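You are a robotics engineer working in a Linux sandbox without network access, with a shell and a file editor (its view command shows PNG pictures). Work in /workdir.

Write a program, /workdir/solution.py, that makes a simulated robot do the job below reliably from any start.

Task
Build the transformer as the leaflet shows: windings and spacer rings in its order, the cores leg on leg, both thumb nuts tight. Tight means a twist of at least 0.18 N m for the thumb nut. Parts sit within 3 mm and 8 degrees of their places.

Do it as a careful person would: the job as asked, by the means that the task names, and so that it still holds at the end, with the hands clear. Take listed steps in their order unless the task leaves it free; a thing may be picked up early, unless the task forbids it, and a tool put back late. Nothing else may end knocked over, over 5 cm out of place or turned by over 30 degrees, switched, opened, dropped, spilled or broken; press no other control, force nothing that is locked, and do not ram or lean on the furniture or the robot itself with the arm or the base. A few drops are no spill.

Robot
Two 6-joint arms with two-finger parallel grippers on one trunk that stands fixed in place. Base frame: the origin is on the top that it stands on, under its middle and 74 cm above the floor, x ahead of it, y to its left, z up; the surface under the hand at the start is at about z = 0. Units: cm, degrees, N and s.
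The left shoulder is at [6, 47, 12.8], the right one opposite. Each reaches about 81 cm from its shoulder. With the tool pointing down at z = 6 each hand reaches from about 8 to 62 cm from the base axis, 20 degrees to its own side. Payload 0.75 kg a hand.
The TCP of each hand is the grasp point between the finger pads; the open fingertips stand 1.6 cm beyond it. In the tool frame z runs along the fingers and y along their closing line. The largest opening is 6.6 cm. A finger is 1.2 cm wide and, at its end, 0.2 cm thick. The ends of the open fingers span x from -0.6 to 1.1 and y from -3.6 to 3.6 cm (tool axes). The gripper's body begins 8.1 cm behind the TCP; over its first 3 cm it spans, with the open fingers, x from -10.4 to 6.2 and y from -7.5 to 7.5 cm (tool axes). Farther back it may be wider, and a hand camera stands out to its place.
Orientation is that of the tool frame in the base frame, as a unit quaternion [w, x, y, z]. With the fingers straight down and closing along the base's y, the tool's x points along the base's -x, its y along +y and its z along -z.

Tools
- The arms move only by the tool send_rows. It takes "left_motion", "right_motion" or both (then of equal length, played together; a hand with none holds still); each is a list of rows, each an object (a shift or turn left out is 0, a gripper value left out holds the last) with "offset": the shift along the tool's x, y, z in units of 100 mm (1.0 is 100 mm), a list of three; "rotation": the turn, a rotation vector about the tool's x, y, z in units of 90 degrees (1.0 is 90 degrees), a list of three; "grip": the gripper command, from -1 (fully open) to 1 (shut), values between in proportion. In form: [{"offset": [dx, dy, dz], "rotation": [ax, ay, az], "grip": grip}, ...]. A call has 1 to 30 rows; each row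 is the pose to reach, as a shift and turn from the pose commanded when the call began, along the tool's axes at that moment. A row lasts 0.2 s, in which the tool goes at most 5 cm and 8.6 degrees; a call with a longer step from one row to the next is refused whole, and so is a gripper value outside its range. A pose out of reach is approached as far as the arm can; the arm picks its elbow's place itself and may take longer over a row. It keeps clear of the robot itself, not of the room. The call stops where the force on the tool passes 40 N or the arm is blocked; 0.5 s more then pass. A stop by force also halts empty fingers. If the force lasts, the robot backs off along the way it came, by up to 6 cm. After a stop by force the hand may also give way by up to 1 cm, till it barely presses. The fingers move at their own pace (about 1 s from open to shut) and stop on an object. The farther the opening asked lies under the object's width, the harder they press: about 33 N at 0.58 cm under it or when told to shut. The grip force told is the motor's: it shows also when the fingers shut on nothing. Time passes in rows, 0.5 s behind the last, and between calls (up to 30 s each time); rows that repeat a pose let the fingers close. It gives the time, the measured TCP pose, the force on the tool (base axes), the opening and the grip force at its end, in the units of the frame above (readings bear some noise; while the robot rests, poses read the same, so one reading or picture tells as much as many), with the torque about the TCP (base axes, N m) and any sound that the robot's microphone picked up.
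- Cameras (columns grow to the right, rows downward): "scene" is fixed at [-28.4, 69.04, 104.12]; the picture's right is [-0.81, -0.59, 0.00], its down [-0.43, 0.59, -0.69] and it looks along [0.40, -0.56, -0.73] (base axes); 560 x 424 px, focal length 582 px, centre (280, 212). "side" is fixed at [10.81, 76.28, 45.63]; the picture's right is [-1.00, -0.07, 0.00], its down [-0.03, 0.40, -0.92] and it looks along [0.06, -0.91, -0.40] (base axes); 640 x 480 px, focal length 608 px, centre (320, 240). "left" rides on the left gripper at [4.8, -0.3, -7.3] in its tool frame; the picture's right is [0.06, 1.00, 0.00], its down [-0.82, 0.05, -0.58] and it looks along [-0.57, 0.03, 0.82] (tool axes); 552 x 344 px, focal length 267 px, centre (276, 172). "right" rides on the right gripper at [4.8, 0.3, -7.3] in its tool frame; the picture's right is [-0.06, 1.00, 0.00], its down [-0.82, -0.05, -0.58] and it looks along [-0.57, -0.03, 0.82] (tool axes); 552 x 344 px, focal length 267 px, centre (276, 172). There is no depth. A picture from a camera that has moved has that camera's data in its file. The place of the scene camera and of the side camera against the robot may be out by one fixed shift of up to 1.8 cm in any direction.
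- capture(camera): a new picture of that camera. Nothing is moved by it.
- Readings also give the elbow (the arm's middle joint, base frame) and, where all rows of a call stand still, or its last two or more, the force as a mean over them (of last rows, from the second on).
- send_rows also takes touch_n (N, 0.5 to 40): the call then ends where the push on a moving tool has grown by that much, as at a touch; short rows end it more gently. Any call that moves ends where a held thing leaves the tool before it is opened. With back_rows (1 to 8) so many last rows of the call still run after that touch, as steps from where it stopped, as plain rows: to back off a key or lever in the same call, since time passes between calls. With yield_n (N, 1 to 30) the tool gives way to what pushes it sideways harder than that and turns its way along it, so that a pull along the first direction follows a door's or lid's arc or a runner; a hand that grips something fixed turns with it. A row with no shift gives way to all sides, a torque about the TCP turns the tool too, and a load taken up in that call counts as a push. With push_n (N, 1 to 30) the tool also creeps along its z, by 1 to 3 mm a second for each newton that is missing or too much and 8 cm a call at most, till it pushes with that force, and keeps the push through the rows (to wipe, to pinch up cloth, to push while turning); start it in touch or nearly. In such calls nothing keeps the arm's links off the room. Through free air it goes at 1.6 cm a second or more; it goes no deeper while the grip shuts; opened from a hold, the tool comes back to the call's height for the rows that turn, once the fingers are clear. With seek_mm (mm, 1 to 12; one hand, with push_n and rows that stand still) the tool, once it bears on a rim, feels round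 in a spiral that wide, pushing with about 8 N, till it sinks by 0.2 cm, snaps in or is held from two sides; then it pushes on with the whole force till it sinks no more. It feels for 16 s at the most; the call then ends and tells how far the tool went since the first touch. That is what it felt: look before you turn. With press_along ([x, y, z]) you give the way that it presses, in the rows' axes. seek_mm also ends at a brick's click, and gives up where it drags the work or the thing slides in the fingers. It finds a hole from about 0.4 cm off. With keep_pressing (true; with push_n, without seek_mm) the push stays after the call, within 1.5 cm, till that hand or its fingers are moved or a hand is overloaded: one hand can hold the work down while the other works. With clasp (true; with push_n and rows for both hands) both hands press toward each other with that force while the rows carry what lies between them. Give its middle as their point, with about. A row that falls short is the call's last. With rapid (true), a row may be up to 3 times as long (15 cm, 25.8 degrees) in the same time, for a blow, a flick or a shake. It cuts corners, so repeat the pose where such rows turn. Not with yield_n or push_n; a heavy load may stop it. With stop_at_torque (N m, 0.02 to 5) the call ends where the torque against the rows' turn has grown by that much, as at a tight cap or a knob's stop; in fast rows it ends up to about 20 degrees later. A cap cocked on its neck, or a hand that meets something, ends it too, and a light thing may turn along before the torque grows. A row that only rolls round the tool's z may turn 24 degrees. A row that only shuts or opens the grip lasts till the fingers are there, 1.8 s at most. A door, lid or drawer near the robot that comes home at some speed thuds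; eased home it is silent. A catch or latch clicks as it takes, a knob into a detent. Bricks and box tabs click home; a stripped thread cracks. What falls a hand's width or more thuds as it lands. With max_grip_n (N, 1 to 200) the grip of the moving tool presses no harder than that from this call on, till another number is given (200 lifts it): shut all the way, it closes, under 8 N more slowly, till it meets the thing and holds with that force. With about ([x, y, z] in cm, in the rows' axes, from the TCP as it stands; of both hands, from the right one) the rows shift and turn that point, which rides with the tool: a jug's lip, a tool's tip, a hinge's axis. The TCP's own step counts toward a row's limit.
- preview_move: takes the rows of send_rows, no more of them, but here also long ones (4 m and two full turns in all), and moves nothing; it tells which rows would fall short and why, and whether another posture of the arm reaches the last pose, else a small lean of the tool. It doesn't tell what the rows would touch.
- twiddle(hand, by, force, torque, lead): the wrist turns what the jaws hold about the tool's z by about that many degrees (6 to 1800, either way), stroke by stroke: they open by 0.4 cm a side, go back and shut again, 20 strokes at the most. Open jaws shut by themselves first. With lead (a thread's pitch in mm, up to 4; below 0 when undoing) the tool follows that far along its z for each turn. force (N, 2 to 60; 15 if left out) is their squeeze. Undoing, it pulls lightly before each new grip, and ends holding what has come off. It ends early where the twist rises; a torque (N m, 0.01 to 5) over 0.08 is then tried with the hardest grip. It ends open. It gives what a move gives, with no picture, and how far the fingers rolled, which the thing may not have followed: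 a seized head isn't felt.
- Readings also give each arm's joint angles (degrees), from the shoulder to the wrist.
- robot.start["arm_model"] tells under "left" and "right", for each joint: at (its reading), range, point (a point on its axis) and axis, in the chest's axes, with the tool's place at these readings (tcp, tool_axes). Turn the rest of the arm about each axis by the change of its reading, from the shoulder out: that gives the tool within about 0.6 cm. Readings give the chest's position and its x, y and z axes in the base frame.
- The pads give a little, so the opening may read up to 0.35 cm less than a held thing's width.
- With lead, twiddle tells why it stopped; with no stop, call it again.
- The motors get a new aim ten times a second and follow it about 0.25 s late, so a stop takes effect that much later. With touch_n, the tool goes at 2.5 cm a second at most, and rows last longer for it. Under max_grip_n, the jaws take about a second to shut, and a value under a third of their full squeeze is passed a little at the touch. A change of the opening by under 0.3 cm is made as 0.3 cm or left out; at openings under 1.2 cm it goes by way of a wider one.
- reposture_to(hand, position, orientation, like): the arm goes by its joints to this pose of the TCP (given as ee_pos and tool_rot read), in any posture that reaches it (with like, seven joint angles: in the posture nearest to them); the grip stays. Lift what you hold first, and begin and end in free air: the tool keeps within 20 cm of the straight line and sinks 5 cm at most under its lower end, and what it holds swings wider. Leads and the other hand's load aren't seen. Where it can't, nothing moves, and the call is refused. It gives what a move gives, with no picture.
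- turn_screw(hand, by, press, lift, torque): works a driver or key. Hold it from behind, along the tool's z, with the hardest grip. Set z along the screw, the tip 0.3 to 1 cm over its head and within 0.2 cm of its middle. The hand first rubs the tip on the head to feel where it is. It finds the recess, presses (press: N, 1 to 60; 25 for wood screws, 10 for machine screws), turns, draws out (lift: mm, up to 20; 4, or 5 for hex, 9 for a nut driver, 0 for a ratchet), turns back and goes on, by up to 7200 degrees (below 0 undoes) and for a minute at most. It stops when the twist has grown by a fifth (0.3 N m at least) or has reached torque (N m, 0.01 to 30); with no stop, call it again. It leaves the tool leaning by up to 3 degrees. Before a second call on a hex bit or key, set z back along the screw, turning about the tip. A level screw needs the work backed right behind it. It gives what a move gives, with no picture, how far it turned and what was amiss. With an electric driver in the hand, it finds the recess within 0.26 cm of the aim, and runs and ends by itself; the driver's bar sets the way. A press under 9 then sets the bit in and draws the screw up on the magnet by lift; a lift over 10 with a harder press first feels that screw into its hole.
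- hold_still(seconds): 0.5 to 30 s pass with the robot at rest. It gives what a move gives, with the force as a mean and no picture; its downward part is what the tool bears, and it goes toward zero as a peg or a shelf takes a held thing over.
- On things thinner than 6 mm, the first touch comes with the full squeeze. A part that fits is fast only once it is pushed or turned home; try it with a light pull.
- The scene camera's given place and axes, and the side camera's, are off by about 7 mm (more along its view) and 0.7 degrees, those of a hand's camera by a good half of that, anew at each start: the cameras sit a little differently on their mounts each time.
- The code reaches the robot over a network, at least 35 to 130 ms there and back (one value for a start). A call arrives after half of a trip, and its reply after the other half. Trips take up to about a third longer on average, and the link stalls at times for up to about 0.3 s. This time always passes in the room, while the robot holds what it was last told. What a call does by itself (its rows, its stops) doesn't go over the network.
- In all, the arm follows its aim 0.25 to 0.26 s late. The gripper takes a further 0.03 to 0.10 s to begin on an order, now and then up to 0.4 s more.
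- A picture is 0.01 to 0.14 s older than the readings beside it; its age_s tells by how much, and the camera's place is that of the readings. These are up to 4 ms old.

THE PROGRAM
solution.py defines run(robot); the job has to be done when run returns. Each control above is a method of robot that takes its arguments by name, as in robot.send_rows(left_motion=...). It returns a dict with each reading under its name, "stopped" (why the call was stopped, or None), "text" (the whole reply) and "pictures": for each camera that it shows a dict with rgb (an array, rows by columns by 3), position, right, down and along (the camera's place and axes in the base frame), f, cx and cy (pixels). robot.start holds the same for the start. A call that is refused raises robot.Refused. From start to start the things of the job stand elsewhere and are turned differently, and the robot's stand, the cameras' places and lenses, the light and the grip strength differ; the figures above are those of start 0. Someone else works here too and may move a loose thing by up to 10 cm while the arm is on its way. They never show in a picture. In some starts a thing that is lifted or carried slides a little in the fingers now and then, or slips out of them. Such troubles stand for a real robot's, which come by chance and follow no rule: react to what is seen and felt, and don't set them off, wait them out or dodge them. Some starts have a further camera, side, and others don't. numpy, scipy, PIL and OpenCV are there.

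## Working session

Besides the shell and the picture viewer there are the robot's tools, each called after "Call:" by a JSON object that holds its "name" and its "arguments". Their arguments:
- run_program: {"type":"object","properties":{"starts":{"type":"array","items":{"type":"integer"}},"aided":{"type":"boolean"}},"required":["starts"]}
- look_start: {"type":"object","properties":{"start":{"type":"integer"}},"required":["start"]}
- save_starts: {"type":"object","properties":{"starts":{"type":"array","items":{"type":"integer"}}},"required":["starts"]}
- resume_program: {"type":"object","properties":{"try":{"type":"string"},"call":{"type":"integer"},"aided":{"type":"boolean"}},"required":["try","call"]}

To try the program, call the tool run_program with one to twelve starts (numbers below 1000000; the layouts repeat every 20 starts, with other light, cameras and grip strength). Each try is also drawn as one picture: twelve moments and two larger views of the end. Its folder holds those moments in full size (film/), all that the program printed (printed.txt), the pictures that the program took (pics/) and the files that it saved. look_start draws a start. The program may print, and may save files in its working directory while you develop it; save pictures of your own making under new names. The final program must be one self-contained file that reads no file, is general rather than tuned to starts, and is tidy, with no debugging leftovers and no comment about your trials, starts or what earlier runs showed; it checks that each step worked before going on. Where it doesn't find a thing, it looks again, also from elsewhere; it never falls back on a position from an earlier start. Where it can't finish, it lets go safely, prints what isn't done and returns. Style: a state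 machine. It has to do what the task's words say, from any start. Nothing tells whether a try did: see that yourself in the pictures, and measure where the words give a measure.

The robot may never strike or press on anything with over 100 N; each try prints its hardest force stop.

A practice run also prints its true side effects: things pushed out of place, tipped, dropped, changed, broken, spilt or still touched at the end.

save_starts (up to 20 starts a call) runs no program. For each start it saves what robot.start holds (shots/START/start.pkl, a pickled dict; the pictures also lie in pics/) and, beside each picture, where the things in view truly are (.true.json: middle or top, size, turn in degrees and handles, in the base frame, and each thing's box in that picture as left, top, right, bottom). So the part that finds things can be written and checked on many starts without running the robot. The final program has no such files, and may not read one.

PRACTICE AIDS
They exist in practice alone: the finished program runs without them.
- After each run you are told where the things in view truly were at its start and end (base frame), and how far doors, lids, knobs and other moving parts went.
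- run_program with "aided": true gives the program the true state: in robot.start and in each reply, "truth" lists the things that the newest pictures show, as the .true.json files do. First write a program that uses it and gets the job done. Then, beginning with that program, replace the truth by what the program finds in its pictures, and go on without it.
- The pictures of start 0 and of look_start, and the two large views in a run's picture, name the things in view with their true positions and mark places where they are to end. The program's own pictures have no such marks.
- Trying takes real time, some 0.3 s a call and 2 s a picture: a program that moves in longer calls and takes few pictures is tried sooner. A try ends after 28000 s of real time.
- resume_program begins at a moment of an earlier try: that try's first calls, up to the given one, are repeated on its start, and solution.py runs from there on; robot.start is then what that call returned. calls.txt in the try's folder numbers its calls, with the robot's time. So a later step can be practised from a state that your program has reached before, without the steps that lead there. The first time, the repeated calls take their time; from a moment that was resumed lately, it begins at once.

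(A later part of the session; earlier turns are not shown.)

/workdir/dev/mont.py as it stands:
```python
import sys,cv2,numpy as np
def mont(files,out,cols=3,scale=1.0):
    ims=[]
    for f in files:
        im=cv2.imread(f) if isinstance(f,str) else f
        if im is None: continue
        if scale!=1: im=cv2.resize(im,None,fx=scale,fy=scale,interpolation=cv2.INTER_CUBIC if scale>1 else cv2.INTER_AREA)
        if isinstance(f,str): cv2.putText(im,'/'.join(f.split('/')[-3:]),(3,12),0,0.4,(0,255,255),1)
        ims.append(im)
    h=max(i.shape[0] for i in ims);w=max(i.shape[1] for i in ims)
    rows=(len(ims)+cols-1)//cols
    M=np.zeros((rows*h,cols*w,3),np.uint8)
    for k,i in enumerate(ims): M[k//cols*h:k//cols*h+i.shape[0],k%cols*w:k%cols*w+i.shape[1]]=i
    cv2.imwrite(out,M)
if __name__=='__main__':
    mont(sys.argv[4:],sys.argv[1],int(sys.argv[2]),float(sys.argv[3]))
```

View /workdir/dev/a.png

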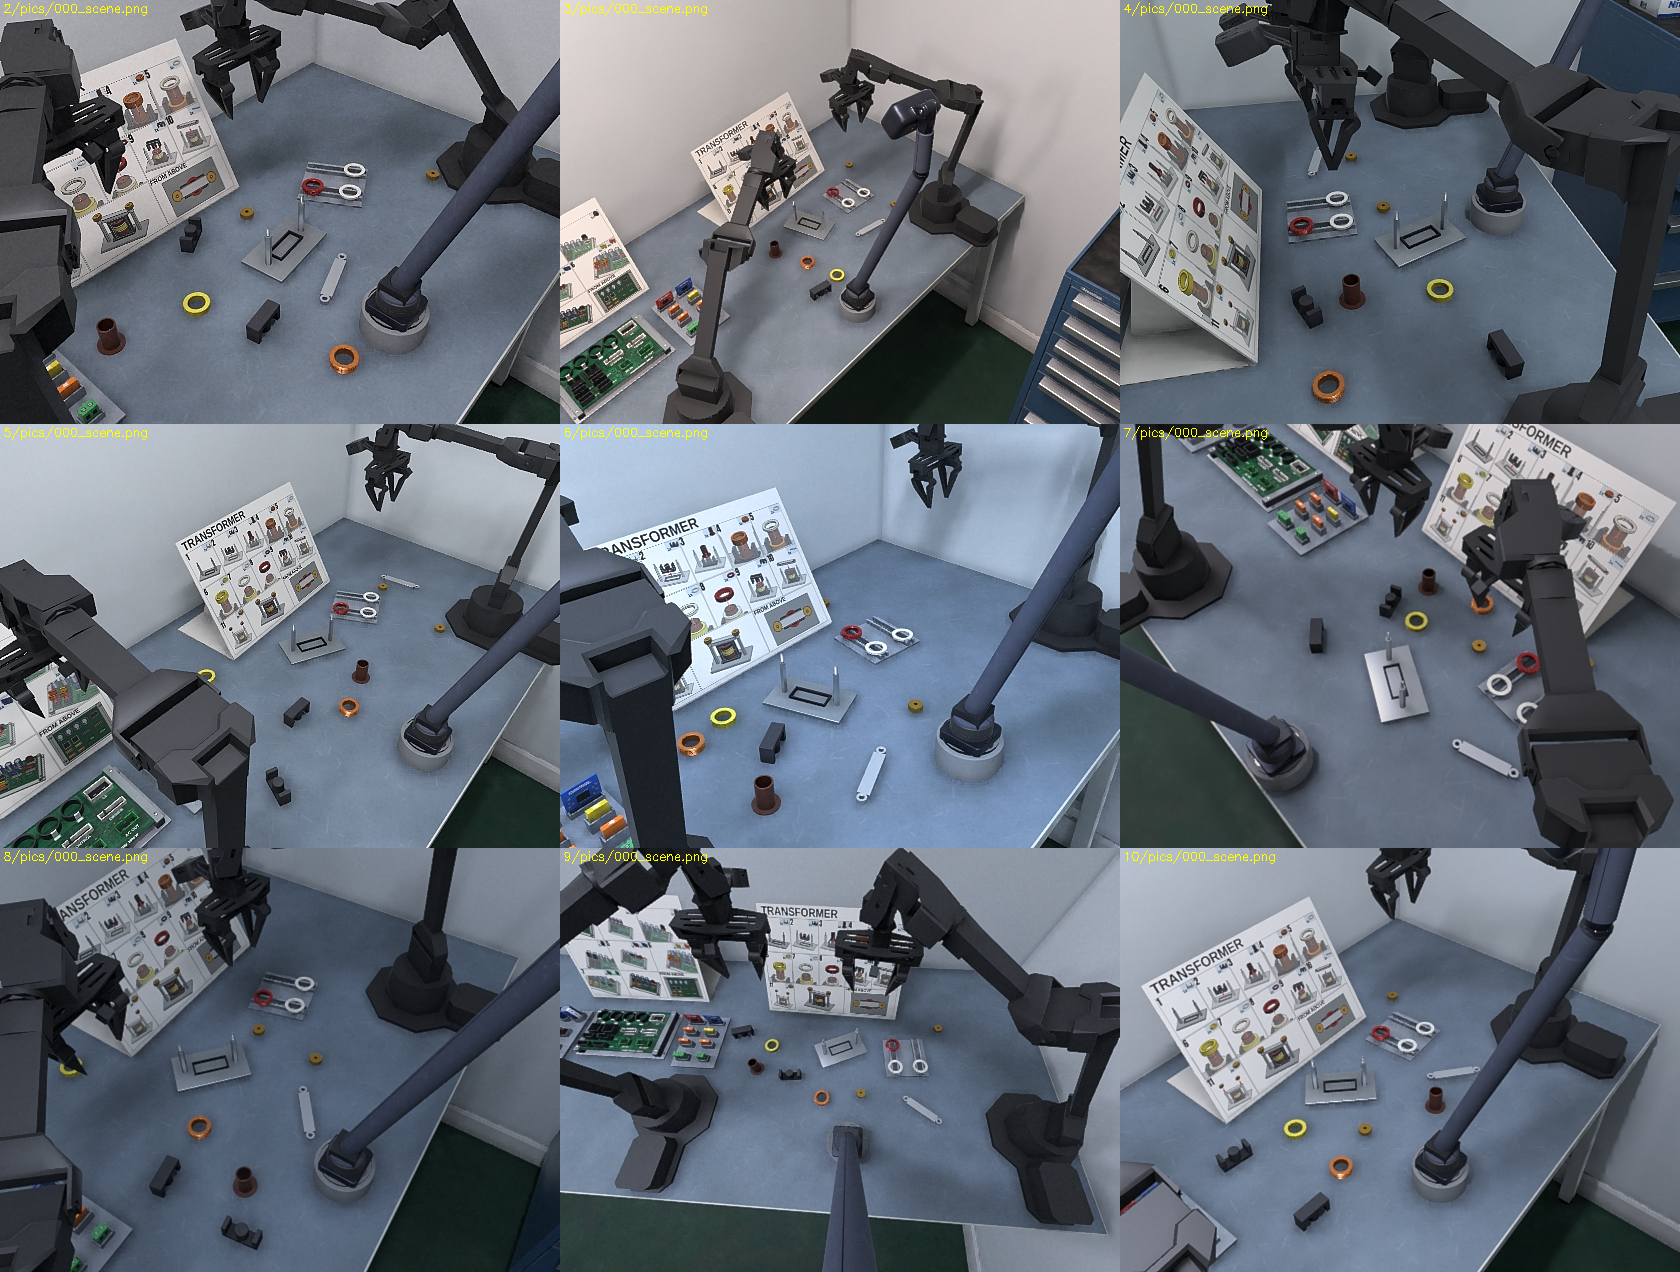

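View /workdir/dev/b.png

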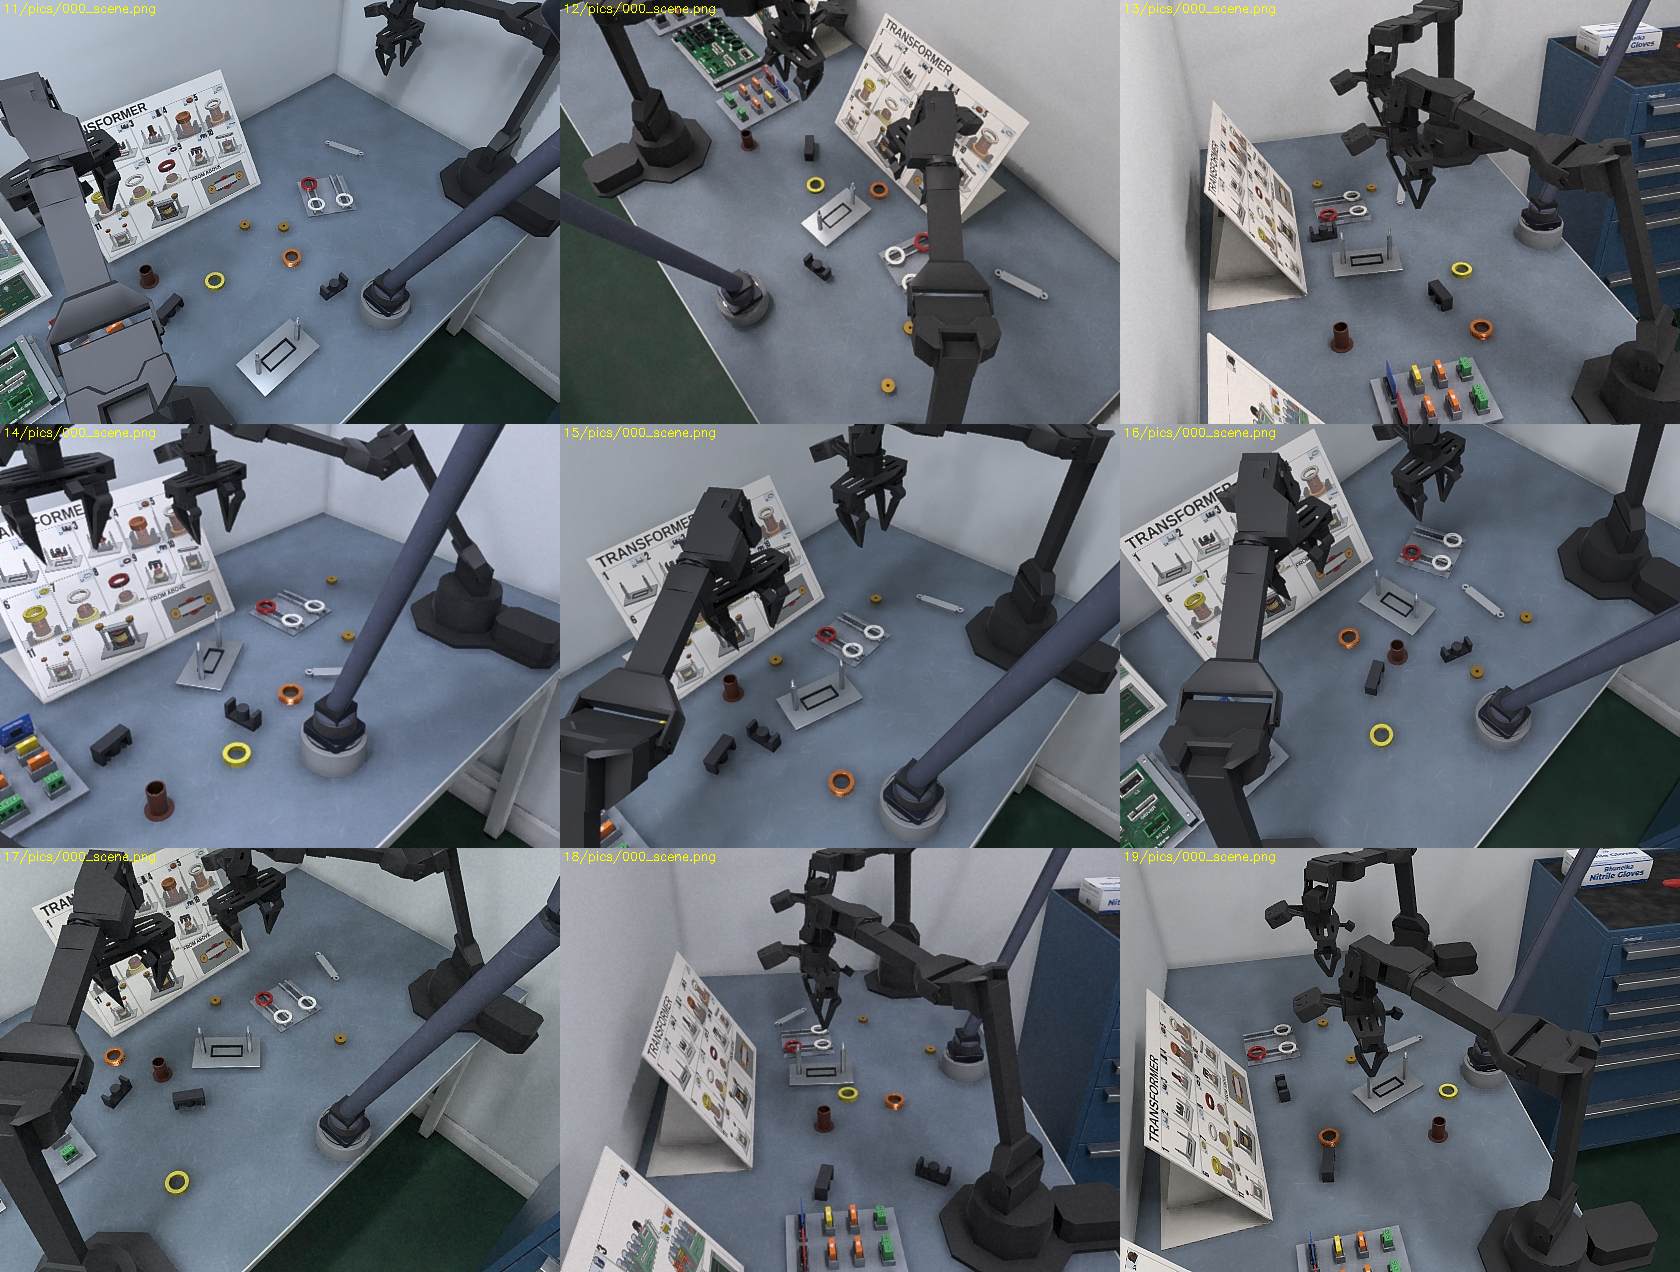

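```bash
cd /workdir; cat > dev/base.py <<'E'
import math, pickle, time, os
import numpy as np, cv2
from scipy.spatial.transform import Rotation as Rot
LOG=[]
def qR(q): return Rot.from_quat([q[1],q[2],q[3],q[0]]).as_matrix()
def Rz(d): return Rot.from_euler('z',d,degrees=True).as_matrix()
def Ry(d): return Rot.from_euler('y',d,degrees=True).as_matrix()
def Rx(d): return Rot.from_euler('x',d,degrees=True).as_matrix()
DOWN=np.diag([-1.,1,-1])
class Arm:
    def __init__(s,robot,side):
        s.r=robot;s.side=side;s.upd(robot.start);s.cp=s.p.copy();s.cR=s.R.copy()
    def upd(s,o):
        s.o=o;s.p=np.array(o[s.side+'_ee_pos'],float);s.R=qR(o[s.side+'_tool_rot'])
    def go(s,p,R=None,grip=None,step=4,astep=8,hold=0,tag='',**kw):
        p=np.array(p,float);R=s.cR if R is None else R
        while True:
            d=s.cR.T@(p-s.cp);rv=Rot.from_matrix(s.cR.T@R).as_rotvec(degrees=True)
            n=max(1,math.ceil(np.linalg.norm(d)/step),math.ceil(np.linalg.norm(rv)/astep))
            m=min(n,30-hold)
            rows=[dict(offset=list(d*k/n/10),rotation=list(rv*k/n/90)) for k in range(1,m+1)]
            rows+= [dict(rows[-1]) for _ in range(hold)]
            if grip is not None:
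                for r in rows:r['grip']=grip
            t=time.time()
            o=s.r.send_rows(**{s.side+'_motion':rows},**kw)
            s.cp=s.cp+s.cR@d*m/n;s.cR=s.cR@Rot.from_rotvec(rv*m/n,degrees=True).as_matrix()
            s.upd(o)
            e=Rot.from_matrix(s.R@s.cR.T).as_rotvec(degrees=True)
            print(tag,s.side,'cmd',s.cp.round(2),'err',(s.p-s.cp).round(2),e.round(1),'F',o[s.side+'_force'],'w',o[s.side+'_width'],'stop',o['stopped'],'t',o['clock'],'pics',list(o.get('pictures',{})),'%.2f'%(time.time()-t))
            LOG.append(dict(kind='move',tag=tag,side=s.side,cp=s.cp.copy(),cR=s.cR.copy(),o=o))
            if m==n or o['stopped']:return o
    def cap(s,tag='',cam=None):
        t=time.time()
        o=s.r.capture(camera=cam or s.side)
        print('cap',tag,'%.2f'%(time.time()-t))
        LOG.append(dict(kind='cap',tag=tag,side=s.side,cam=cam or s.side,cp=s.cp.copy(),cR=s.cR.copy(),o=o,last=s.o))
        return o
def save():
    pickle.dump(LOG,open('log.pkl','wb'))
E
cat dev/base.py > solution.py; cat >> solution.py <<'E'
def run(robot):
    print(os.getcwd(), [a for a in dir(robot) if not a.startswith('_')])
    LOG.append(dict(kind='start',o=robot.start))
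    T=robot.start['truth']; print(T)
    L=Arm(robot,'left');R=Arm(robot,'right')
    R.go([25,-40,25],DOWN)
    o=L.go([40,7,25],DOWN@Ry(-20)); print(o['text'])
    o=L.cap('leaf'); print(o['text'],list(o))
    L.go([42,10,22],DOWN@Ry(-25));L.cap('leaf')
    L.go([42,0,22],DOWN@Ry(-25));L.cap('leaf')
    L.go([40,10,12],DOWN@Ry(-25));L.cap('leaf')
    L.go([40,0,12],DOWN@Ry(-25));L.cap('leaf')
    L.go([25,5,20],DOWN)
    for name,p,z in [('base',(27.7,4.9),12),('core',(16.5,-3.2),6),('core2',(34,24.5),6),('former',(23,35.9),7),('taped',(28.9,14.9),4)]:
        L.go([L.cp[0],L.cp[1],16]);L.go([p[0]-4,p[1],16]);L.cap(name)
        L.go([p[0]-1,p[1],z]);L.cap(name)
    L.go([25,25,22])
    for name,p,z in [('rest',(31.3,-11.2),6),('bar',(48.2,-32.1),5),('nut',(23.4,-25.1),4)]:
        R.go([R.cp[0],R.cp[1],16]);R.go([p[0]-4,p[1],16]);R.cap(name)
        R.go([p[0]-1,p[1],z]);R.cap(name)
    R.go([25,-25,22])
    save()
E
```

```text
(no output)
```

Call:
{"name": "run_program", "arguments": {"starts": [12], "aided": true}}

```text
start 12: the program ran to its end; ended at 48 s after 54 calls; force stops 0; side effects: none; picture: runs/003_start12/film.png
truly, at the start (base frame, cm): transformer base middle [27.7, 4.9, 4.4], turned 6.0 degrees; ferrite core middle [16.5, -3.2, 1.6], turned 102.0 degrees; ferrite core middle [34.0, 24.5, 1.6], turned -128.0 degrees; coil former middle [23.0, 35.9, 2.2], turned -170.0 degrees; copper winding middle [39.9, 4.4, 0.7], turned 19.0 degrees; spacer ring middle [31.3, -11.2, 1.6], turned -101.0 degrees; taped winding middle [28.9, 14.9, 0.6], turned -14.0 degrees; spacer ring middle [30.0, -18.3, 1.6], turned -101.0 degrees; red winding middle [38.4, -12.6, 1.8], turned -101.0 degrees; clamp bar middle [48.2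, -32.1, 0.5], turned -69.0 degrees; thumb nut middle [23.4, -25.1, 0.7], turned 109.0 degrees; thumb nut middle [12.7, -30.9, 0.7], turned 45.0 degrees; ribbed parts rest middle [34.2, -15.4, 0.7], turned -101.0 degrees; transformer leaflet middle [54.3, 7.3, 13.3], turned -90.0 degrees; orange fuse middle [30.9, 44.0, 2.6], turned -90.0 degrees; yellow fuse middle [34.9, 44.0, 2.6], turned -90.0 degrees
truly, at the end (base frame, cm): transformer base middle [27.7, 4.9, 4.4], turned 6.0 degrees; ferrite core middle [16.5, -3.2, 1.6], turned 102.0 degrees; ferrite core middle [34.0, 24.5, 1.6], turned -128.0 degrees; coil former middle [23.0, 35.9, 2.2], turned -170.0 degrees; copper winding middle [39.9, 4.4, 0.7], turned 19.0 degrees; spacer ring middle [31.3, -11.2, 1.6], turned -101.0 degrees; taped winding middle [28.9, 14.9, 0.6], turned -14.0 degrees; spacer ring middle [30.0, -18.3, 1.6], turned -101.0 degrees; red winding middle [38.4, -12.6, 1.8], turned -101.0 degrees; clamp bar middle [48.2, -32.1, 0.5], turned -69.0 degrees; thumb nut middle [23.4, -25.1, 0.7], turned 109.0 degrees; thumb nut middle [12.7, -30.9, 0.7], turned 45.0 degrees; ribbed parts rest middle [34.2, -15.4, 0.7], turned -101.0 degrees; short terminal block middle [26.5, 44.0, 2.4], turned -90.0 degrees; orange fuse middle [30.9, 44.0, 2.6], turned -90.0 degrees; yellow fuse middle [34.9, 44.0, 2.6], turned -90.0 degrees
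46] [ 0.6  0.6 -0.3] F [2.4, -2.8, 0.4] w 6.61 stop None t 21.0 pics [] 1.11
cap core2 0.52
 left cmd [33.  24.5  6. ] err [-0.08  0.57  0.7 ] [-0.6 -0.6 -0.2] F [0.6, -0.2, 1.4] w 6.61 stop None t 22.3 pics [] 0.65
cap core2 0.50
 left cmd [33.  24.5 16. ] err [-0.3   0.74 -1.32] [ 0.7  1.1 -0.3] F [1.3, -0.6, -2.2] w 6.61 stop None t 23.5 pics [] 0.67
 left cmd [19.  35.9 16. ] err [ 0.17  0.42 -0.09] [-0.5 -0.2 -0.2] F [2.2, -2.0, 0.9] w 6.61 stop None t 25.1 pics [] 1.22
cap former 0.59
 left cmd [22.  35.9  7. ] err [0.05 0.47 0.29] [-0.8 -0.8 -0.2] F [0.1, 0.1, 1.0] w 6.61 stop None t 26.4 pics [] 0.70
cap former 0.52
 left cmd [22.  35.9 16. ] err [ 0.05  0.48 -0.37] [ 0.   0.6 -0.2] F [0.5, -0.4, -3.5] w 6.61 stop None t 27.6 pics [] 0.71
 left cmd [24.9 14.9 16. ] err [ 0.01  0.95 -0.06] [-0.5 -0.3 -0.1] F [-0.8, 2.0, -1.2] w 6.61 stop None t 29.4 pics [] 1.07
cap taped 0.73
 left cmd [27.9 14.9  4. ] err [-0.07  0.29  0.72] [-0.6 -0.5 -0.1] F [-0.2, 0.2, 2.2] w 6.61 stop None t 30.9 pics [] 0.77
cap taped 0.45
 left cmd [25. 25. 22.] err [-0.09  0.62 -0.82] [ 0.7  0.6 -0.2] F [0.3, -0.3, -0.9] w 6.61 stop None t 32.7 pics [] 0.98
 right cmd [ 25. -40.  16.] err [0.14 0.15 0.58] [ 0.7 -0.6 -0.2] F [0.0, 0.2, 0.5] w 6.61 stop None t 33.9 pics [] 0.65
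 right cmd [ 27.3 -11.2  16. ] err [-0.12 -0.6   0.39] [ 0.5 -0.3  0.1] F [-1.8, -3.2, -1.4] w 6.61 stop None t 36.1 pics [] 1.16
cap rest 0.74
 right cmd [ 30.3 -11.2   6. ] err [-0.    0.21  0.8 ] [ 0.9 -0.7  0.1] F [-0.1, 1.0, 1.1] w 6.61 stop None t 37.3 pics [] 0.63
cap rest 0.49
 right cmd [ 30.3 -11.2  16. ] err [-0.11 -0.08 -1.41] [-1.1  0.7  0.1] F [-0.7, -0.6, -1.9] w 6.61 stop None t 38.6 pics [] 0.74
 right cmd [ 44.2 -32.1  16. ] err [-0.32 -0.06  0.13] [0.6 0.  0.1] F [-3.8, -1.1, -0.7] w 6.61 stop None t 40.6 pics [] 1.14
cap bar 0.56
 right cmd [ 47.2 -32.1   5. ] err [0.1  0.39 0.89] [ 0.9 -0.6  0.1] F [0.9, 0.2, 0.9] w 6.61 stop None t 41.8 pics [] 0.74
cap bar 0.79
 right cmd [ 47.2 -32.1  16. ] err [-0.45  0.04 -1.38] [0.1 1.8 0.2] F [0.0, 0.3, -1.3] w 6.61 stop None t 43.1 pics [] 0.76
 right cmd [ 19.4 -25.1  16. ] err [ 0.28 -0.22  0.09] [ 0.3 -0.2  0. ] F [1.5, 2.1, 0.3] w 6.61 stop None t 45.3 pics [] 1.29
cap nut 0.53
 right cmd [ 22.4 -25.1   4. ] err [0.06 0.35 0.58] [ 1.  -0.9  0.1] F [0.7, 0.6, 2.1] w 6.61 stop None t 46.8 pics [] 0.79
cap nut 0.55
 right cmd [ 25. -25.  22.] err [ 0.   -0.04 -0.87] [-0.6  0.3  0.1] F [-0.5, 0.0, -2.3] w 6.61 stop None t 48.4 pics [] 0.82
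```

```bash
cd /workdir; ls runs/003_start12 runs/003_start12/pics | head -70; head -c 1200 runs/003_start12/printed.txt | head -1; sed -n 3,50p runs/003_start12/printed.txt | cut -c1-600; head -8 runs/003_start12/calls.txt | cut -c1-200
```

```text
runs/003_start12:
calls.txt
film
film.png
log.pkl
pics
printed.txt
solution.py

runs/003_start12/pics:
000_left.json
000_left.png
000_right.json
000_right.png
000_scene.json
000_scene.png
000_side.json
000_side.png
003_left.json
003_left.png
005_left.json
005_left.png
008_left.json
008_left.png
010_left.json
010_left.png
012_left.json
012_left.png
017_left.json
017_left.png
019_left.json
019_left.png
022_left.json
022_left.png
025_left.json
025_left.png
028_left.json
028_left.png
030_left.json
030_left.png
034_left.json
034_left.png
036_left.json
036_left.png
040_left.json
040_left.png
042_left.json
042_left.png
047_right.json
047_right.png
049_right.json
049_right.png
052_right.json
052_right.png
055_right.json
055_right.png
058_right.json
058_right.png
060_right.json
060_right.png
/workdir/runs/003_start12 ['Refused', 'start']
 right cmd [ 25. -40.  25.] err [0.41 0.23 0.01] [ 0.5  0.  -0.1] F [1.5, 0.6, 1.2] w 6.61 stop None t 2.2 pics [] 1.16
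 left cmd [40.  7. 25.] err [-0.35  0.39  0.24] [ 0.2  0.4 -0.2] F [-2.5, 4.6, -2.7] w 6.61 stop None t 3.8 pics [] 0.79
clock: 3.8
left_ee_pos: [39.65, 7.39, 25.24]
left_tool_rot: [0.17, 0.002, 0.985, 0.001]
left_force: [-2.5, 4.6, -2.7]
left_ft_torque: [0.0, 0.0, -0.03]
left_width: 6.61
left_finger_force: 0.1
left_joint angles: [55.8, 26.6, 0.0, 49.7, -16.1, 92.3, 53.3]
left_elbow: [16.59, 31.49, 37.01]
right_ee_pos: [25.37, -39.89, 24.96]
right_tool_rot: [-0.001, 0.003, 1.0, 0.003]
right_force: [2.4, 0.9, 1.1]
right_ft_torque: [0.02, -0.12, -0.01]
right_width: 6.61
right_finger_force: 0.0
right_joint angles: [19.7, -28.8, 0.0, 113.1, 0.5, 95.7, 20.0]
right_elbow: [-2.69, -50.1, 42.0]
left joints allow a turn about the tool's z of: [220.0, -120.0]
chest position: [0.01, -0.0, 12.81]
chest axes: [[1.0, 0.0, 0.0], [0.0, 1.0, 0.0], [0.0, 0.0, 1.0]]
cap leaf 0.50
taken ['stopped', 'text', 'taken', 'truth', 'pictures']
 left cmd [42. 10. 22.] err [-0.4  -0.42 -1.43] [ 1.3  1.2 -0.1] F [2.6, -4.6, 0.9] w 6.61 stop None t 4.8 pics [] 0.55
cap leaf 0.52
 left cmd [42. -0. 22.] err [-0.15  0.55  0.47] [-0.5 -0.2  0.1] F [-2.1, 3.6, -1.2] w 6.61 stop None t 6.1 pics [] 0.67
cap leaf 0.68
 left cmd [40. 10. 12.] err [-0.05  0.55 -1.25] [ 1.3  1.1 -0.1] F [3.5, -3.9, 0.5] w 6.61 stop None t 7.8 pics [] 0.96
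cap leaf 0.58
 left cmd [40. -0. 12.] err [0.13 0.75 0.27] [-0.1 -0.2  0.1] F [-2.0, 5.2, -1.9] w 6.61 stop None t 9.2 pics [] 0.73
cap leaf 0.49
 left cmd [25.  5. 20.] err [ 0.55  0.48 -1.07] [ 1.1 -0.1 -0.1] F [1.8, -4.8, 0.9] w 6.61 stop None t 10.8 pics [] 0.83
 left cmd [25.  5. 16.] err [ 0.23  0.68 -0.83] [ 1.3  0.1 -0.2] F [2.3, -4.1, 0.7] w 6.61 stop None t 11.8 pics [] 0.52
 left cmd [23.7  4.9 16. ] err [ 0.36  0.55 -1.27] [ 1.6  0.2 -0.1] F [1.2, -5.0, 0.8] w 6.61 stop None t 12.6 pics [] 0.66
cap base 0.51
 left cmd [26.7  4.9 12. ] err [-0.08  0.51  0.62] [-0.5 -0.7 -0.2] F [0.9, 0.4, 0.9] w 6.61 stop None t 13.6 pics [] 0.55
cap base 0.52
 left cmd [26.7  4.9 16. ] err [-0.13  0.67 -0.91] [ 1.   0.  -0.2] F [-1.0, 1.2, -1.0] w 6.61 stop None t 14.7 pics [] 0.50
 left cmd [12.5 -3.2 16. ] err [-0.1   0.88  0.1 ] [-0.1 -0.5 -0.2] F [-0.6, 4.8, -3.0] w 6.61 stop None t 16.3 pics [] 0.78
cap core 0.52
 left cmd [15.5 -3.2  6. ] err [-0.03  0.48  0.54] [-0.5 -0.5 -0.1] F [-0.7, -0.5, 1.8] w 6.61 stop None t 17.5 pics [] 0.65
cap core 0.74
 left cmd [15.5 -3.2 16. ] err [-0.02  0.81 -2.01] [ 2.2 -0.1 -0.1] F [0.4, 0.1, -2.5] w 6.61 stop None t 18.8 pics [] 0.61
 left cmd [30.  24.5 16. ] err [-0.03  0.76 -0.46] [ 0.6  0.6 -0.3] F [2.4, -2.8, 0.4] w 6.61 stop None t 21.0 pics [] 1.11
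cap core2 0.52
 left cmd [33.  24.5  6. ] err [-0.08  0.57  0.7 ] [-0.6 -0.6 -0.2] F [0.6, -0.2, 1.4] w 6.61 stop None t 22.3 pics [] 0.65
cap core2 0.50
1 2.2 s send_rows
2 3.8 s send_rows
3 3.8 s capture
4 4.8 s send_rows
5 4.9 s capture
6 6.1 s send_rows
7 6.2 s capture
8 7.8 s send_rows
```

```bash
cd /workdir; python3 - <<'E'
import cv2,sys
sys.path.insert(0,'dev')
from mont import mont
d='runs/003_start12/pics/'
mont([cv2.rotate(cv2.imread(d+f'{k:03d}_left.png'),cv2.ROTATE_180) for k in (5,8,10,12)],'dev/a.png',2,1.7)
mont([d+f'{k:03d}_left.png' for k in (17,19,22,25,28,30,34,36,42)]+[d+f'{k:03d}_right.png' for k in (49,55,60)],'dev/b.png',3,1.0)
E
```

```text
(no output)
```

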